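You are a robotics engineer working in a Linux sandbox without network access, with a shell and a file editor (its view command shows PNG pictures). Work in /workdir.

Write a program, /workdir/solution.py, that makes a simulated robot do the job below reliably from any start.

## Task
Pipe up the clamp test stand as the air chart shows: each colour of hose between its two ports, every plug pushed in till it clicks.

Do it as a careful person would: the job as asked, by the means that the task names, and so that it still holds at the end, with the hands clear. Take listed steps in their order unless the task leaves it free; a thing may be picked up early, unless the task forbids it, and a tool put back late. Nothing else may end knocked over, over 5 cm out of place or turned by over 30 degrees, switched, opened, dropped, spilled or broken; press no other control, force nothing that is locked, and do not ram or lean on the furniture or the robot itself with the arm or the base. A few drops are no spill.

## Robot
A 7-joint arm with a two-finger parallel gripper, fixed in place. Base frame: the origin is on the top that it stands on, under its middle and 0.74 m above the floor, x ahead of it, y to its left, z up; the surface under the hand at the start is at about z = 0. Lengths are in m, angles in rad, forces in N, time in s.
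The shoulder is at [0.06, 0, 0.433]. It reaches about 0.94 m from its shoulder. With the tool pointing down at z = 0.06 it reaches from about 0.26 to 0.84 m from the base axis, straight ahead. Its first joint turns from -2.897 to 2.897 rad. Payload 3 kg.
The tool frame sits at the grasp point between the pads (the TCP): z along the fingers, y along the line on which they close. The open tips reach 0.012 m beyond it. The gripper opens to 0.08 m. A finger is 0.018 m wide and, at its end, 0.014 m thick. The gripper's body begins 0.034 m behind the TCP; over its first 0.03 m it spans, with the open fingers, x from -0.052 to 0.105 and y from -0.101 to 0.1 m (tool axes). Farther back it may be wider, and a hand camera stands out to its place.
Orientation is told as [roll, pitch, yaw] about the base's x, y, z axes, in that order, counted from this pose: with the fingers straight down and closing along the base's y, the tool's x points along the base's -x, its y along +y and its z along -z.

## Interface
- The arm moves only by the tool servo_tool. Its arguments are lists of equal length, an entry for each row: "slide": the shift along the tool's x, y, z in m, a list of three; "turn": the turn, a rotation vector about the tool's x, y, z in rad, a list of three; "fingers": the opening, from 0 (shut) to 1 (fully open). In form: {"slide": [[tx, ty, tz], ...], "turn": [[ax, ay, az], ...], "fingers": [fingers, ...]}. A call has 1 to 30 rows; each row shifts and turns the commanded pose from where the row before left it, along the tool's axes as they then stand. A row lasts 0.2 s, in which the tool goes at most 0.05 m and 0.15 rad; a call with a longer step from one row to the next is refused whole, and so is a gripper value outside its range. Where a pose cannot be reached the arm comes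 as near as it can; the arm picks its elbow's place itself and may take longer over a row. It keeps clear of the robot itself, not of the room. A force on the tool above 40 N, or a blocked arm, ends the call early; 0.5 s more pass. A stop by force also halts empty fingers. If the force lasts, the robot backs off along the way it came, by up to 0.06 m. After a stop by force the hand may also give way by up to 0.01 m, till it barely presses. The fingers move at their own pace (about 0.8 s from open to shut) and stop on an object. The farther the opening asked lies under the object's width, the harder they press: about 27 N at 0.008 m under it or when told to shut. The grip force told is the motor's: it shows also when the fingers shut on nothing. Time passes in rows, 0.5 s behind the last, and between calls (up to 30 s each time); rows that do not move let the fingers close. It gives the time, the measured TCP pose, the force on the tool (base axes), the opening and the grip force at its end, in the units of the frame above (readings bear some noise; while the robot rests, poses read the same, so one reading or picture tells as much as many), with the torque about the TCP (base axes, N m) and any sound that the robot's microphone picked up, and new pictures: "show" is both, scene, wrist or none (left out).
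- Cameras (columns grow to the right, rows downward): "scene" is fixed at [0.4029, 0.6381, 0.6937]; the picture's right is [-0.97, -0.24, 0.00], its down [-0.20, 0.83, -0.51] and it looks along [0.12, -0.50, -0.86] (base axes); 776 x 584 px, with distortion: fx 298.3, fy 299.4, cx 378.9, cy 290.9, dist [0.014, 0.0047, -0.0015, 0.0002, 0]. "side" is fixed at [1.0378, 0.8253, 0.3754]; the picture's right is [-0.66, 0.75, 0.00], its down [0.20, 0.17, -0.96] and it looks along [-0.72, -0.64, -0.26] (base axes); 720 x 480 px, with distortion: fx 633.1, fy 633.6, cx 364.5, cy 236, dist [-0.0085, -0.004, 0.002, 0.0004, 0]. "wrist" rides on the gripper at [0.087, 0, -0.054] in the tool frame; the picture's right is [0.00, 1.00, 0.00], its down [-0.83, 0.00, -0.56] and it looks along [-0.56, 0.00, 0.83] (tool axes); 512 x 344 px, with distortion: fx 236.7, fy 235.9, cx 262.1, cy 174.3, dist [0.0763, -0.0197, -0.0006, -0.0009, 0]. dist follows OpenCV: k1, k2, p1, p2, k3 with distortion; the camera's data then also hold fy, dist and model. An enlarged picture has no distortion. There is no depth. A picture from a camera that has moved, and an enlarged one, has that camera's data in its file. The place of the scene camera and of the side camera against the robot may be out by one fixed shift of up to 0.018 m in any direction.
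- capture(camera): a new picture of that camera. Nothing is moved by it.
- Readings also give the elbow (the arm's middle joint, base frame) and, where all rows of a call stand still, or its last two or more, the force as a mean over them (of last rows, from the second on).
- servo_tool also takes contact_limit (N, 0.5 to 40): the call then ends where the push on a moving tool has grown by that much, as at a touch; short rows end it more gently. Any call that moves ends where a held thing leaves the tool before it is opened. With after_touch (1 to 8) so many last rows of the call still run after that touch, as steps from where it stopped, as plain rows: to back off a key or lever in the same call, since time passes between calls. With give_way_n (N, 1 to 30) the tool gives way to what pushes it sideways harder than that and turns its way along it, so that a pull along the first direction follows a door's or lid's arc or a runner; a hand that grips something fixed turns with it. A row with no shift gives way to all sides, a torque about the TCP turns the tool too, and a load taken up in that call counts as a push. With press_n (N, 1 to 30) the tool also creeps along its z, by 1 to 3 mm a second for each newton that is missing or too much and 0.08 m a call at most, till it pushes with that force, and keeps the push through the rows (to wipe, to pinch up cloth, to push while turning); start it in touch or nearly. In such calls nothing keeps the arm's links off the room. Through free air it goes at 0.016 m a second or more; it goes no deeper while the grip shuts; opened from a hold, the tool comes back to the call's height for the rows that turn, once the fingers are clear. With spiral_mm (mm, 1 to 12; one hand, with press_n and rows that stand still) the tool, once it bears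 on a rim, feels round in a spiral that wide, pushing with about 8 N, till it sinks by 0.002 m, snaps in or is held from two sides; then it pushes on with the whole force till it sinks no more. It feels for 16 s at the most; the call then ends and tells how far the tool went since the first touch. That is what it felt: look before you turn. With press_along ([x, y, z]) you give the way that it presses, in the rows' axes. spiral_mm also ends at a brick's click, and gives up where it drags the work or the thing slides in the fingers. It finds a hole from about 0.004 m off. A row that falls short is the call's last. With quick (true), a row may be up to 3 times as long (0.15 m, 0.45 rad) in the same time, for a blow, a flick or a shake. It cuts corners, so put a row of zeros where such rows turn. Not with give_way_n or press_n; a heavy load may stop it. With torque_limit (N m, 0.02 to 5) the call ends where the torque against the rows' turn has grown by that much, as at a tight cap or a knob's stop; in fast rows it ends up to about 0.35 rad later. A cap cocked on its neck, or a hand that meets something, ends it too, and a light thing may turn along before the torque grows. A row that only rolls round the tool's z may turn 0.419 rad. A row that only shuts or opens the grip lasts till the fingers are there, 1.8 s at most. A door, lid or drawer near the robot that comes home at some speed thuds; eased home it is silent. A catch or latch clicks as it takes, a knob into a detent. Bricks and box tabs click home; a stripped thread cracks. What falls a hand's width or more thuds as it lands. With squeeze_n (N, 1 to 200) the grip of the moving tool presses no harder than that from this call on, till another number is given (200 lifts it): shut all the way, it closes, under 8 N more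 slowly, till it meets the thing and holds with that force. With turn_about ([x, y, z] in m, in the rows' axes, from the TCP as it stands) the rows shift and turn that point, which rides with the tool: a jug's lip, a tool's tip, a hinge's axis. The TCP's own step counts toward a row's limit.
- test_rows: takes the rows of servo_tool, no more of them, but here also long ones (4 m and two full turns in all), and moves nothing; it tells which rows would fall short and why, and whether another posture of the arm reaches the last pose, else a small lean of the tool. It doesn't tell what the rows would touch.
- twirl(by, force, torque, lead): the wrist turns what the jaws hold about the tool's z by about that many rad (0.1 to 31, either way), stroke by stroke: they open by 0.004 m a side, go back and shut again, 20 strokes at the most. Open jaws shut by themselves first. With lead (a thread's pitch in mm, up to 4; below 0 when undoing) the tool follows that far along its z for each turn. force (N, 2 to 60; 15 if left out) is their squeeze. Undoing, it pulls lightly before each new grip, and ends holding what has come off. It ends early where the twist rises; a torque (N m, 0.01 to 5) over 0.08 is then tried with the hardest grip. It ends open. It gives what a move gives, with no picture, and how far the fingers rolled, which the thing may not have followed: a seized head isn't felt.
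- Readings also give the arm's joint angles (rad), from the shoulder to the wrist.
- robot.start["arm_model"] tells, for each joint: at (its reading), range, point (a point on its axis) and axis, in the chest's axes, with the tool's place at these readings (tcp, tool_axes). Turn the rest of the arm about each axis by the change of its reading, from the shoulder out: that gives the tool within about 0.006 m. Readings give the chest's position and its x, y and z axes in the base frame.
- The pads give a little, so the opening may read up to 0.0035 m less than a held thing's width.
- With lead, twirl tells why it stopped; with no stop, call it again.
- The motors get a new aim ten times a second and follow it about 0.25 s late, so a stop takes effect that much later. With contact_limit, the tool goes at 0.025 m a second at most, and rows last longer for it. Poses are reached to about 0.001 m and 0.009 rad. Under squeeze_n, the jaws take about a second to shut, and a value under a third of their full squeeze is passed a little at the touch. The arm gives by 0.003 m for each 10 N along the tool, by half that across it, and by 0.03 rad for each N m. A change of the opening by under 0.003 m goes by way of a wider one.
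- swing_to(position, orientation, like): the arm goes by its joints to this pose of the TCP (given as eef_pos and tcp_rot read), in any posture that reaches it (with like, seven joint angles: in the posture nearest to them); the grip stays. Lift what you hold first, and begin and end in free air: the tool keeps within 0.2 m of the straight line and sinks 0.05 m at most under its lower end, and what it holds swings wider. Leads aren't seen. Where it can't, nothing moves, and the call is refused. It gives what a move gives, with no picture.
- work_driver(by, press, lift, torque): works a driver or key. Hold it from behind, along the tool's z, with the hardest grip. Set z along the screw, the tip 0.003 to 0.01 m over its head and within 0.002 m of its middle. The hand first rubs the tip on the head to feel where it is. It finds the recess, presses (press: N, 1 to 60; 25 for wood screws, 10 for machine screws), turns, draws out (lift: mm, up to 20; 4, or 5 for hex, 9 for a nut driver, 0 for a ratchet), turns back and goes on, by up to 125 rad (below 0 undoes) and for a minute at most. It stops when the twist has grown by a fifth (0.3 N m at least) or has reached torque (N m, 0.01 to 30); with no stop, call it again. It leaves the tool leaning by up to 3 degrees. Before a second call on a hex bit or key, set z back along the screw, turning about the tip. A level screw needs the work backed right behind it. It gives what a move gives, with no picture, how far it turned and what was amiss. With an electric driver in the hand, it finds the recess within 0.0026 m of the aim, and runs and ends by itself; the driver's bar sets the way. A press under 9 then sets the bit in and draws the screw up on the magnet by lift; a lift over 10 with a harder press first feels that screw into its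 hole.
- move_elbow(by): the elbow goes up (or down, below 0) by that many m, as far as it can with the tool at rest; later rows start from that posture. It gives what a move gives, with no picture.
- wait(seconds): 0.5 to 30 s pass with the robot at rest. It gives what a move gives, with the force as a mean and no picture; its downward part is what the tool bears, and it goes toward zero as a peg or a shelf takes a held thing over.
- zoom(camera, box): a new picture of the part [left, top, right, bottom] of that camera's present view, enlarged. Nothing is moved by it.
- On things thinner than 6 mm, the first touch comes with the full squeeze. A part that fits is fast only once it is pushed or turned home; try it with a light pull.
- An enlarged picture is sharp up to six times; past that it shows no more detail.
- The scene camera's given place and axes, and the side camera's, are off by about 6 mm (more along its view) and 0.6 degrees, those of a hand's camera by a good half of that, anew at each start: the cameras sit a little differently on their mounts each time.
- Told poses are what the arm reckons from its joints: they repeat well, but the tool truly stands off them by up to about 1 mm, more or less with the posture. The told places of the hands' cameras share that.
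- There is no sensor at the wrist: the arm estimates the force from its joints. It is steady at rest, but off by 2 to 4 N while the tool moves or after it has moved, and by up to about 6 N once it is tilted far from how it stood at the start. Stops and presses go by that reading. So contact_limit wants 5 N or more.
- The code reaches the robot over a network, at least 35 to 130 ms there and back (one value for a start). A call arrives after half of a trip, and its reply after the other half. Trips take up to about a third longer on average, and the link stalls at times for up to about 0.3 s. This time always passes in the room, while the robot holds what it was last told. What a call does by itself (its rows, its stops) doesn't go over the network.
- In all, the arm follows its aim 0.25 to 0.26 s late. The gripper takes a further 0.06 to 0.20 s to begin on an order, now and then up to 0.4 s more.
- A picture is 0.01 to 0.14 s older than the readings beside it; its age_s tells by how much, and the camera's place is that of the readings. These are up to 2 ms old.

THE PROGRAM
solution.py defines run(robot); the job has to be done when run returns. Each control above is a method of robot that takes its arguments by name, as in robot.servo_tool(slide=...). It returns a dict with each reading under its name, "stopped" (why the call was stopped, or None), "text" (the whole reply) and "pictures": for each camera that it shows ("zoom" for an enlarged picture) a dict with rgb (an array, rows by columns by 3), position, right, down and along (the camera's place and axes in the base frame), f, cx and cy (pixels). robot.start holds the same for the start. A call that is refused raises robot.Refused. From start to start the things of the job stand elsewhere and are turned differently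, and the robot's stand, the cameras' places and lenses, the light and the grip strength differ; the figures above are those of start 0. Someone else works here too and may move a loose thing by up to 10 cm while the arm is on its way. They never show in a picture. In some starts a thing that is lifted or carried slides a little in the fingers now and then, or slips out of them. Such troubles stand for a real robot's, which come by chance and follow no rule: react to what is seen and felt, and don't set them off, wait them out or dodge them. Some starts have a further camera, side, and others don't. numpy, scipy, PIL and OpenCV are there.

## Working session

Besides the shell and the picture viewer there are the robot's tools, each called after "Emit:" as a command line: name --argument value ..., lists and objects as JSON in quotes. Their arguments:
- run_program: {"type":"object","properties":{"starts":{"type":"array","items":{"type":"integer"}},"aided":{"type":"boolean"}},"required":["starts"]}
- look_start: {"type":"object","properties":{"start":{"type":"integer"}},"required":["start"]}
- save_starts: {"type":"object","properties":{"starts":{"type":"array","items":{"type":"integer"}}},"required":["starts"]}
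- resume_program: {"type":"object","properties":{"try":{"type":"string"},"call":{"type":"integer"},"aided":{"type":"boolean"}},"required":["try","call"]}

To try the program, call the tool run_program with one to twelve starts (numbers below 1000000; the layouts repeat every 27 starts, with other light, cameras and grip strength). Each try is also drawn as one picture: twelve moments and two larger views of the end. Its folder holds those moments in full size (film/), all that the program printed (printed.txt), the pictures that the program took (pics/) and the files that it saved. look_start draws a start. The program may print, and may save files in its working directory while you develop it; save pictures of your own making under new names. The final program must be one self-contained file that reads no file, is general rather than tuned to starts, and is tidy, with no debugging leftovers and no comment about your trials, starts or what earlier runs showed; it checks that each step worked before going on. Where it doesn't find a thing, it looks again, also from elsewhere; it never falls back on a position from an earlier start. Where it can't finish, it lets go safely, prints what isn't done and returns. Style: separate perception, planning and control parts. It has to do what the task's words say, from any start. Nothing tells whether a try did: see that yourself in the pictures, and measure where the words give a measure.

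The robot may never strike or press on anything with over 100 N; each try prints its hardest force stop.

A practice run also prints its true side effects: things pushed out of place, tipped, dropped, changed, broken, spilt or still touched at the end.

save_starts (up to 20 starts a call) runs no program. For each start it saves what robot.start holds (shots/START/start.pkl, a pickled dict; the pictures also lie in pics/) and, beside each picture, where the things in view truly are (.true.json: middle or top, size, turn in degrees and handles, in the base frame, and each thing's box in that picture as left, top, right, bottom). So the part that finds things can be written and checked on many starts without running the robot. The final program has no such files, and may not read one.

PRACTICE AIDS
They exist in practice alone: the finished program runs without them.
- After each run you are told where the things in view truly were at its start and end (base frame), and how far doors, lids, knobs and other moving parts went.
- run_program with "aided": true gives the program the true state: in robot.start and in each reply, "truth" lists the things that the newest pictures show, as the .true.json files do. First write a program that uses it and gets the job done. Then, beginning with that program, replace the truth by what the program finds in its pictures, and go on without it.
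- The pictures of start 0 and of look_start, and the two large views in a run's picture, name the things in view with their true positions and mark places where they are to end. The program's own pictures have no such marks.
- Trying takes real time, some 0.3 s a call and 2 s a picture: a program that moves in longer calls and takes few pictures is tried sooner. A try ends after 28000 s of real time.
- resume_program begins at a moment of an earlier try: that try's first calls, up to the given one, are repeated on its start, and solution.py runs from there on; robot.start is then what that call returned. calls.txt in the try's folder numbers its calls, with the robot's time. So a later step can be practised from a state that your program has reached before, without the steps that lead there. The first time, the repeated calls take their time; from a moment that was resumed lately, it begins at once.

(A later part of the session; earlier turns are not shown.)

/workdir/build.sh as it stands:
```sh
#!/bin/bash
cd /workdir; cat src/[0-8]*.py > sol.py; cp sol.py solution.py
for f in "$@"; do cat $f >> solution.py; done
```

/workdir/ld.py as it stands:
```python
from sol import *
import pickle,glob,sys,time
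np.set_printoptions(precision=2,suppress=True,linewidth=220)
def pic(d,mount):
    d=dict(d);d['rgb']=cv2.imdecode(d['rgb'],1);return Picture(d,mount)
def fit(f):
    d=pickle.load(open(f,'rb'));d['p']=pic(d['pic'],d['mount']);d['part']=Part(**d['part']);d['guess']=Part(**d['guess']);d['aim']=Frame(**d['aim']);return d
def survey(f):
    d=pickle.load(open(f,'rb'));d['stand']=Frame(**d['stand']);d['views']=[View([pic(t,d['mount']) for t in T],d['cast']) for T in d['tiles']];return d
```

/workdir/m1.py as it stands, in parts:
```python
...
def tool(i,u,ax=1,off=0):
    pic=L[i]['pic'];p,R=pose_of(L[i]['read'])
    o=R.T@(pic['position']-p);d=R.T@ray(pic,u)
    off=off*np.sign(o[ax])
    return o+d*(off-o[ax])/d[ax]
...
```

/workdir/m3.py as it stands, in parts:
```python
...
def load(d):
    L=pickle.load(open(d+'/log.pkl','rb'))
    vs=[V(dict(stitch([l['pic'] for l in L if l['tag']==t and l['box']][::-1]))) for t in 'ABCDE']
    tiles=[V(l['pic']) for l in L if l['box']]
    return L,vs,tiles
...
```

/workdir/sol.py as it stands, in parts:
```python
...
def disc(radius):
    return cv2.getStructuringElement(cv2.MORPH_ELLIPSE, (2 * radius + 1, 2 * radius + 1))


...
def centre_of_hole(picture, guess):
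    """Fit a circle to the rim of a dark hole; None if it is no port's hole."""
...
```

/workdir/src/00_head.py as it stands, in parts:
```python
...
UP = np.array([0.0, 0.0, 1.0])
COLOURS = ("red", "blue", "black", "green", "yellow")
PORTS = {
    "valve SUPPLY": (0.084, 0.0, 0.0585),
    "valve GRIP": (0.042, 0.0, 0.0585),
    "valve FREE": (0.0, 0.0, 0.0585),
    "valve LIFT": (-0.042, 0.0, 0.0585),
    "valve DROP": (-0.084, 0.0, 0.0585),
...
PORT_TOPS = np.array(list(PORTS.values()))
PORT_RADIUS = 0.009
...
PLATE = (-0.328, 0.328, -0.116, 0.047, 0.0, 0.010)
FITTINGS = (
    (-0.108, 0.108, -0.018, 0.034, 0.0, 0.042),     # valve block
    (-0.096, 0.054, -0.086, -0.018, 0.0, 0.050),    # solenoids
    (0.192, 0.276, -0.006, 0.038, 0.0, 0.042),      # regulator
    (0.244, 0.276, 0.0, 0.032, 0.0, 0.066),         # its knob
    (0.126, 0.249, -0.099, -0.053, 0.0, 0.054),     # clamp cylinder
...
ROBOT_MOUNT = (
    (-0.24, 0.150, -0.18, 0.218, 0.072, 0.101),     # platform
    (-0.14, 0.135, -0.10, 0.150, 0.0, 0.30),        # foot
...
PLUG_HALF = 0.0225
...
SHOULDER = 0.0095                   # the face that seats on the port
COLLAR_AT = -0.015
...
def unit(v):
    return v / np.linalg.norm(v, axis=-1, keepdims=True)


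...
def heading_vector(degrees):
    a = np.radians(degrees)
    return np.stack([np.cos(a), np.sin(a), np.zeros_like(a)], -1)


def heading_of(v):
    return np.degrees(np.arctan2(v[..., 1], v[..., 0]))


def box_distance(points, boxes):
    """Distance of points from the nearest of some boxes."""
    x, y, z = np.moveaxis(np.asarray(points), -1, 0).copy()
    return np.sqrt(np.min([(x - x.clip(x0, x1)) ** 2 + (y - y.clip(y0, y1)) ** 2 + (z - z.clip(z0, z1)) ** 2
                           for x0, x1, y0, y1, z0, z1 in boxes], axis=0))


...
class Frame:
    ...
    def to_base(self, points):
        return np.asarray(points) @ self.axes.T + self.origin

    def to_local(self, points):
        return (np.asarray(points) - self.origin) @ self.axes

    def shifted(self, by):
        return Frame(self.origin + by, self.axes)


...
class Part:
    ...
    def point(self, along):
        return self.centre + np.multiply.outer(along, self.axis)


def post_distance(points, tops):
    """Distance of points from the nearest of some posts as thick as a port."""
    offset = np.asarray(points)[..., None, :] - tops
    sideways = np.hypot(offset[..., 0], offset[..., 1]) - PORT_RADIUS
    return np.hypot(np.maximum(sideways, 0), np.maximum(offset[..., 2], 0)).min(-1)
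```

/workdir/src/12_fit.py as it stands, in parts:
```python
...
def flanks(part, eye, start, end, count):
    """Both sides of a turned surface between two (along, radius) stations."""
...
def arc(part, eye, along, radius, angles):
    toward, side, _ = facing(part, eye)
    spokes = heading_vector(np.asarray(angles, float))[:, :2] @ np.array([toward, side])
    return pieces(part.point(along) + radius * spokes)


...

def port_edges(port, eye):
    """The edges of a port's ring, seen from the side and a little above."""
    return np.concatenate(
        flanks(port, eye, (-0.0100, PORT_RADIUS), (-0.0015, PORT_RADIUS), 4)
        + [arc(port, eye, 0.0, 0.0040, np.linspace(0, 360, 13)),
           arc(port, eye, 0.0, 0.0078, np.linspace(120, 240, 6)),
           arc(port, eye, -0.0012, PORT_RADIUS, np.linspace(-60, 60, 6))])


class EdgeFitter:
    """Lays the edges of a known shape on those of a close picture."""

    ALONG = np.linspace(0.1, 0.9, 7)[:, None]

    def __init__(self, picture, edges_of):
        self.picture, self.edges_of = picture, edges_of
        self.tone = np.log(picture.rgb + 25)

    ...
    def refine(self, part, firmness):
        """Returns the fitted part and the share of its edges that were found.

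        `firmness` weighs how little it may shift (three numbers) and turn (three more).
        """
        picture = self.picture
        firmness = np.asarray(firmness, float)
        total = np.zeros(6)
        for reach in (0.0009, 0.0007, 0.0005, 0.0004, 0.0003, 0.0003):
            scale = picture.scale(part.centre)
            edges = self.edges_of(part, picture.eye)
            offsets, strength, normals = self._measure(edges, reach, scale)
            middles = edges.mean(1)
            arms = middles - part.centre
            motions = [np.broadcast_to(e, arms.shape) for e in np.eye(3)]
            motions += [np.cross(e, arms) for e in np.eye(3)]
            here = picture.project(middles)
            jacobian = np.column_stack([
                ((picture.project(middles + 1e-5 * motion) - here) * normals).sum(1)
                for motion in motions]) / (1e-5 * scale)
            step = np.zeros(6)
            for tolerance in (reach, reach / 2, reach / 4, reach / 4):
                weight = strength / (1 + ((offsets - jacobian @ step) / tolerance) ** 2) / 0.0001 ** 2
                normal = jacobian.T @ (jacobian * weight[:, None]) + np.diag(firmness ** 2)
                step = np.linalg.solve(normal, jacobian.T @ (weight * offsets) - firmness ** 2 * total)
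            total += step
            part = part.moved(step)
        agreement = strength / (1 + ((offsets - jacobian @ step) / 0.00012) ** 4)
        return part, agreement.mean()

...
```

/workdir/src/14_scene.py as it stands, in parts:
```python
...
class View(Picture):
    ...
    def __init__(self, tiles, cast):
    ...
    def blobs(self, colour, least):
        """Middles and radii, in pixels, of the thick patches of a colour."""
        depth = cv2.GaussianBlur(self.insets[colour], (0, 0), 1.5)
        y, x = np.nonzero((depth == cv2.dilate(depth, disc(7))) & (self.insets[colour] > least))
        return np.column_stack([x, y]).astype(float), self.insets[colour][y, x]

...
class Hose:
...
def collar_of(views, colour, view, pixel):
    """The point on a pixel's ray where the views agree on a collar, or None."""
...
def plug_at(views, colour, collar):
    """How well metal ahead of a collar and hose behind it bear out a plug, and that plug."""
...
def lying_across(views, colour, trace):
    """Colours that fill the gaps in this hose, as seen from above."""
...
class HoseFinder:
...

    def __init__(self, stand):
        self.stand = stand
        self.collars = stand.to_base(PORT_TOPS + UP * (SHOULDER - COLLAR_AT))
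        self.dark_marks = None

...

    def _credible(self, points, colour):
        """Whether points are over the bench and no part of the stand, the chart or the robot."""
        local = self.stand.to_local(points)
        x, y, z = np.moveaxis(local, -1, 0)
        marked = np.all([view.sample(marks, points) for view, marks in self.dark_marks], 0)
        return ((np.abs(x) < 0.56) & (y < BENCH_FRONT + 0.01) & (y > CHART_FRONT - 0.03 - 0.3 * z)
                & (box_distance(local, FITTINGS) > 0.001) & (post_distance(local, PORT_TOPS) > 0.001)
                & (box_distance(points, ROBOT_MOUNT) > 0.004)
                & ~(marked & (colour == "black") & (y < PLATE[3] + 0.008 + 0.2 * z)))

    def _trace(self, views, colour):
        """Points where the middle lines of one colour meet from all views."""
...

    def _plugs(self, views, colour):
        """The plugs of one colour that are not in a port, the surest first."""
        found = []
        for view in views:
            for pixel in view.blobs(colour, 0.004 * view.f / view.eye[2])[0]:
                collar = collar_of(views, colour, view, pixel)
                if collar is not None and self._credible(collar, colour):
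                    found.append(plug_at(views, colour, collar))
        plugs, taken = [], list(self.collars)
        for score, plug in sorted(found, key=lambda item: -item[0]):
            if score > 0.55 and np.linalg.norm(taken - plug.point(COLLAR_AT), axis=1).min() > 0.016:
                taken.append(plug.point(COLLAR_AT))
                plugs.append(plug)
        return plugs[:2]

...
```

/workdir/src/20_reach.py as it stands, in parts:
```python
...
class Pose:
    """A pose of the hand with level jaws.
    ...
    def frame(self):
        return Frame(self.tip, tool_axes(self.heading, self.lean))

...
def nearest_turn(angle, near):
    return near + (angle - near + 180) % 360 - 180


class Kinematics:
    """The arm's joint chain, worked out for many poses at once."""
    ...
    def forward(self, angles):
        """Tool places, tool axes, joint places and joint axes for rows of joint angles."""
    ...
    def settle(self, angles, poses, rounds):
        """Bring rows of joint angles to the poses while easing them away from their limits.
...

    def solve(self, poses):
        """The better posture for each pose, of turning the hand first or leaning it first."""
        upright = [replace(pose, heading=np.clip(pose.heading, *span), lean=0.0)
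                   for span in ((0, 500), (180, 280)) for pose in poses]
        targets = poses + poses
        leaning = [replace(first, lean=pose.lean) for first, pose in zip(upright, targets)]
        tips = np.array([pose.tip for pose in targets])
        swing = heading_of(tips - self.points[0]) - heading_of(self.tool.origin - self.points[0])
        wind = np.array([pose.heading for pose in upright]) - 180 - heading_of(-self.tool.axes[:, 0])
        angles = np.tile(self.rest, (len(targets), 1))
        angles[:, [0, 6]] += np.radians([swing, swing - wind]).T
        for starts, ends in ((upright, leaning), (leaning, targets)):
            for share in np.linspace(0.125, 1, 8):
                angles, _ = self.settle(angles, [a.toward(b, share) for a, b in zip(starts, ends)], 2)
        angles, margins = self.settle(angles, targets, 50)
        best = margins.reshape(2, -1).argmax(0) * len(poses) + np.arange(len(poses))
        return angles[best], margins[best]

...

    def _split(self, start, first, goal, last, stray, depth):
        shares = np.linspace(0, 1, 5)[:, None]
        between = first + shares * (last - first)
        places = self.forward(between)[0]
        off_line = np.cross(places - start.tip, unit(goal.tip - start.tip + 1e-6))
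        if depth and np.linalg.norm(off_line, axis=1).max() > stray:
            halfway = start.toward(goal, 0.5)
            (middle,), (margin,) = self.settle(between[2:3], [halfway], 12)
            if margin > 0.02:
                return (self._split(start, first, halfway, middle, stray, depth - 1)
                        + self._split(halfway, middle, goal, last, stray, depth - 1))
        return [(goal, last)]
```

View /workdir/v/a.png

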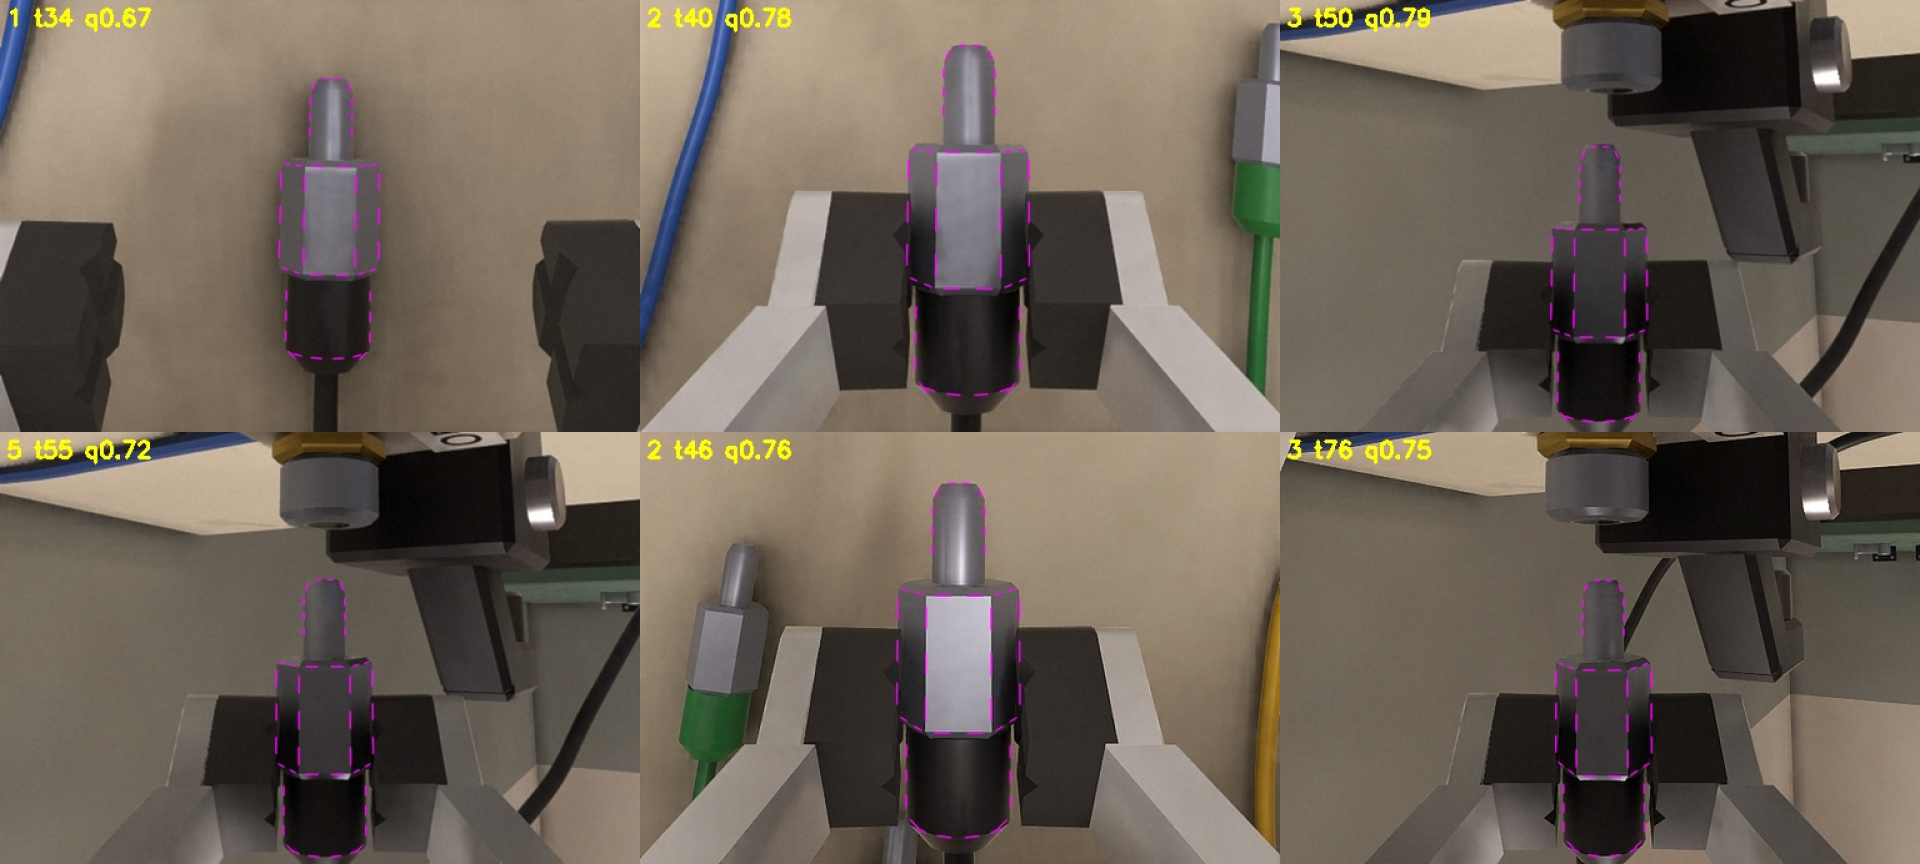

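```bash
cd /workdir && cp -r src src_v1 && python - <<'E'
import re
def sub(f,a,b,n=1):
    s=open(f).read(); assert s.count(a)>=1,(f,a); open(f,'w').write(s.replace(a,b) if n==0 else s.replace(a,b,n))
def between(f,a,b,new):
    s=open(f).read(); i=s.index(a); j=s.index(b,i) if b else len(s); open(f,'w').write(s[:i]+new+s[j:])
open('ed.py','w').write('''def sub(f,a,b):
    f='src/'+f if '/' not in f else f
    s=open(f).read(); assert s.count(a)==1,(f,a,s.count(a)); open(f,'w').write(s.replace(a,b))
def between(f,a,b,new):
    f='src/'+f if '/' not in f else f
    s=open(f).read(); i=s.index(a); j=s.index(b,i) if b else len(s); open(f,'w').write(s[:i]+new+s[j:])
''')
from ed import *
sub('00_head.py','(-0.24, 0.150, -0.18, 0.218, 0.072, 0.101),     # platform','(-0.24, 0.150, -0.18, 0.218, 0.0, 0.101),       # platform')
between('12_fit.py','def port_edges','class EdgeFitter','''def port_edges(port, eye):
    """The edges of a port's ring, seen from the side and a little above."""
    return np.concatenate(
        flanks(port, eye, (-0.0100, PORT_RADIUS), (-0.0020, PORT_RADIUS), 6)
        + [arc(port, eye, 0.0, 0.0040, np.linspace(0, 360, 9)),
           arc(port, eye, 0.0, 0.0061, np.linspace(0, 360, 11)),
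           arc(port, eye, -0.0018, PORT_RADIUS, np.linspace(-60, 60, 6))])


''')
sub('12_fit.py','''        `firmness` weighs how little it may shift (three numbers) and turn (three more).
''','''        `firmness` weighs how little it may shift along and turn about the camera's three axes.
''')
sub('12_fit.py','''        firmness = np.asarray(firmness, float)
''','''        axes = np.kron(np.eye(2), picture.camera.axes)
        spring = axes @ np.diag(np.square(firmness)) @ axes.T
''')
sub('12_fit.py','''weight[:, None]) + np.diag(firmness ** 2)''','''weight[:, None]) + spring''')
sub('12_fit.py','''- firmness ** 2 * total)''','''- spring @ total)''')

between('14_scene.py','    def __init__(self, stand):\n        self.stand = stand\n        self.collars','    def _credible','''    def __init__(self, stand, piping):
        self.stand, self.piping = stand, piping
        self.dark_marks = None

    def open_ports(self, views):
        """The ports whose bare hole shows in two of the views."""
        return {port for port, top in zip(PORTS, self.stand.to_base(PORT_TOPS))
                if sum(centre_of_hole(view, top) is not None for view in views) >= 2}

    def find(self, views, latched):
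        if self.dark_marks is None:
            self.dark_marks = [(view, cv2.dilate(view.masks["black"], disc(4))) for view in views]
        hoses = {}
        for colour in COLOURS:
            trace, ports = self._trace(views, colour), latched & set(self.piping[colour])
            plugs = self._plugs(views, colour)[:2 - len(ports)]
            hoses[colour] = Hose(trace, plugs, ports, lying_across(views, colour, trace))
        return hoses

''')
between('14_scene.py','    def _plugs(self',None,'''    def _in_the_open(self, collar):
        local = self.stand.to_local(collar)
        return (local[1] > PLATE[2] and box_distance(local, FITTINGS) > 0.012
                and post_distance(local, PORT_TOPS + UP * (SHOULDER + PLUG_HALF)) > 0.006)

    def _plugs(self, views, colour):
        """The plugs of one colour that lie in the open, the surest first."""
        found = []
        for view in views:
            for pixel in view.blobs(colour, 0.004 * view.f / view.eye[2])[0]:
                collar = collar_of(views, colour, view, pixel)
                if collar is not None and self._credible(collar, colour) and self._in_the_open(collar):
                    found.append(plug_at(views, colour, collar))
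        plugs = []
        for score, plug in sorted(found, key=lambda item: -item[0]):
            gaps = [np.linalg.norm(other.point(COLLAR_AT) - plug.point(COLLAR_AT)) for other in plugs]
            if score > 0.55 and min(gaps, default=1) > 0.016:
                plugs.append(plug)
        return plugs


''')

sub('20_reach.py','''    def solve(self, poses):
        """The better posture for each pose, of turning the hand first or leaning it first."""
''','''    def solve(self, poses, above=0.0):
        """Postures from which the hand can go down by `above` to the poses, and their margins.

        Each is the better of two: got by turning the hand first, or by leaning it first.
        """
''')
between('20_reach.py','        return angles[best], margins[best]',None,'''        angles, higher = self.settle(angles[best], [pose.shifted(UP * above) for pose in poses], 12)
        return angles, np.minimum(margins[best], higher)

    def nearest(self, angles, tip, pointing):
        """A posture like this one with the tool at a place, pointing as asked where the joints allow."""
        def misfit(trial):
            places, axes = self.forward(trial[None])[:2]
            return np.concatenate([(places[0] - tip) / 0.015, (axes[0, :, 2] - pointing) / 0.3, trial - angles])

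        bounds = self.low + 0.15, self.high - 0.15
        return least_squares(misfit, np.clip(angles, *bounds), bounds=bounds, ftol=1e-3).x

    def route(self, first, last, poses, stray):
        """The postures to pass between two others, to go by way of the poses and near the lines between."""
        marks = np.array([(pose.heading, pose.lean, *(100 * pose.tip)) for pose in poses])
        progress = np.cumsum(np.abs(np.diff(marks, axis=0)).sum(1) + 1e-9)
        postures = [self.nearest(first + share * (last - first), pose.tip, pose.frame.axes[:, 2])
                    for pose, share in zip(poses[1:-1], progress / progress[-1])]
        return [posture for a, b in zip([first] + postures, postures + [last])
                for posture in self._split(a, b, stray, 2)][:-1]

    def _split(self, first, last, stray, depth):
        between = np.linspace(first, last, 5)
        places, axes = self.forward(between)[:2]
        line = np.linspace(places[0], places[-1], 41)
        off_line = np.linalg.norm(places[:, None] - line, axis=2).min(1)
        if depth == 0 or np.all(off_line < stray(places)):
            return [last]
        middle = self.nearest(between[2], line[20], unit(axes[0, :, 2] + axes[-1, :, 2]))
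        return self._split(first, middle, stray, depth - 1) + self._split(middle, last, stray, depth - 1)

    def pose_of(self, frame, angles):
        """The pose with level jaws that is nearest to a frame of the tool."""
        wound = 180 + np.degrees(angles @ (1, 0, 1, 0, -0.6, 0, -1))
        heading = nearest_turn(heading_of(frame.axes[:, 1]) + 90, wound)
        lean = np.arctan2(frame.axes[:, 2] @ heading_vector(heading), -frame.axes[2, 2])
        return Pose(frame.origin, heading, np.degrees(lean))


''')
s=open('src/20_reach.py').read()
s=s.replace('def route(self, first, last, poses, stray):','def route(self, first, last, poses):').replace('self._split(a, b, stray, 2)','self._split(a, b, 2)').replace('def _split(self, first, last, stray, depth):','def _split(self, first, last, depth):').replace('stray(places)','np.clip(0.25 * (places[:, 2] - 0.11), 0.01, 0.07)').replace('middle, stray, depth','middle, depth').replace('last, stray, depth','last, depth')
open('src/20_reach.py','w').write(s)
E
./build.sh; cat > k3.py <<'E'
from ld import *
K=Kinematics(pickle.load(open('shots/24/start.pkl','rb')))
rng=np.random.default_rng(0)
P=[Pose(np.array([rng.uniform(.15,.8),rng.uniform(0,.4),rng.uniform(0.01,.3)]),rng.uniform(0,490),rng.choice([-45,0,25,45])) for _ in range(1500)]
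q,m=K.solve(P,.03);ok=m>.03
H=np.array([p.heading for p in P])[ok];q=q[ok]
print(ok.mean(),np.linalg.lstsq(np.degrees(q[:,::2]),H-180,rcond=None)[0])
for c in (-.6,-.3,0,.3): e=H-180-np.degrees(q@(1,0,1,0,c,0,-1));print(c,e.min(),e.max())
for f in sorted(glob.glob('runs/008_start26/s*.pkl'))[::3]+sorted(glob.glob('runs/008_start0/s*.pkl'))[::2]:
    d=survey(f);print(f[9:],[sum(centre_of_hole(v,t) is not None for v in d['views']) for t in d['stand'].to_base(PORT_TOPS)],d['latched'])
E
python k3.py
```

```text
0.6746666666666666 [ 0.95  0.78 -0.89 -0.98]
-0.6 -334.3216205807611 357.474402457611
-0.3 -308.5315104405539 343.31711472124374
0 -282.74140030034687 329.1598269848764
0.3 -256.95129016013976 315.00253924850915
start26/s01.pkl [2, 2, 2, 2, 2, 3, 3, 3, 3, 3] set()
start26/s04.pkl [2, 2, 2, 2, 2, 3, 3, 0, 3, 3] set()
start26/s07.pkl [2, 2, 3, 2, 2, 3, 3, 0, 3, 0] {'pin unit DOWN'}
start26/s10.pkl [2, 2, 2, 2, 2, 3, 3, 0, 3, 0] {'pin unit DOWN'}
start26/s13.pkl [2, 2, 3, 2, 0, 3, 3, 0, 0, 0] {'pin unit UP', 'valve DROP', 'pin unit DOWN'}
start26/s16.pkl [2, 2, 2, 0, 0, 3, 3, 3, 0, 0] {'pin unit UP', 'valve DROP', 'valve LIFT', 'pin unit DOWN'}
start0/s01.pkl [2, 3, 3, 3, 3, 3, 3, 3, 3, 3] set()
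start0/s03.pkl [3, 2, 3, 3, 2, 3, 3, 0, 3, 3] {'clamp OPEN'}
start0/s05.pkl [3, 2, 3, 2, 3, 0, 3, 0, 3, 3] {'clamp OPEN'}
```

```bash
cd /workdir && sed -i '/^for f in/,$d' k3.py && echo "e=H-180-np.degrees(q@(1,0,.8,0,-.9,0,-1));print(np.histogram(e,np.arange(-420,421,60))[0]); print(q[abs(e)>100][:8],e[abs(e)>100][:8],m[ok][abs(e)>100][:8])" >> k3.py && python k3.py | tail -12
```

```text
0.6746666666666666 [ 0.95  0.78 -0.89 -0.98]
-0.6 -334.3216205807611 357.474402457611
-0.3 -308.5315104405539 343.31711472124374
0 -282.74140030034687 329.1598269848764
0.3 -256.95129016013976 315.00253924850915
[  0   1   0   0   0   0 540 469   0   0   0   0   1   1]
[[ 0.09  0.54 -0.19  2.4   0.87  0.99  0.13]
 [ 1.16 -0.07  0.09  2.8  -1.5   0.72 -0.59]
 [-0.06  0.17  0.38  2.26  0.82  1.08  0.84]] [ 357.66 -359.12  376.  ] [0.64 0.23 0.77]
```

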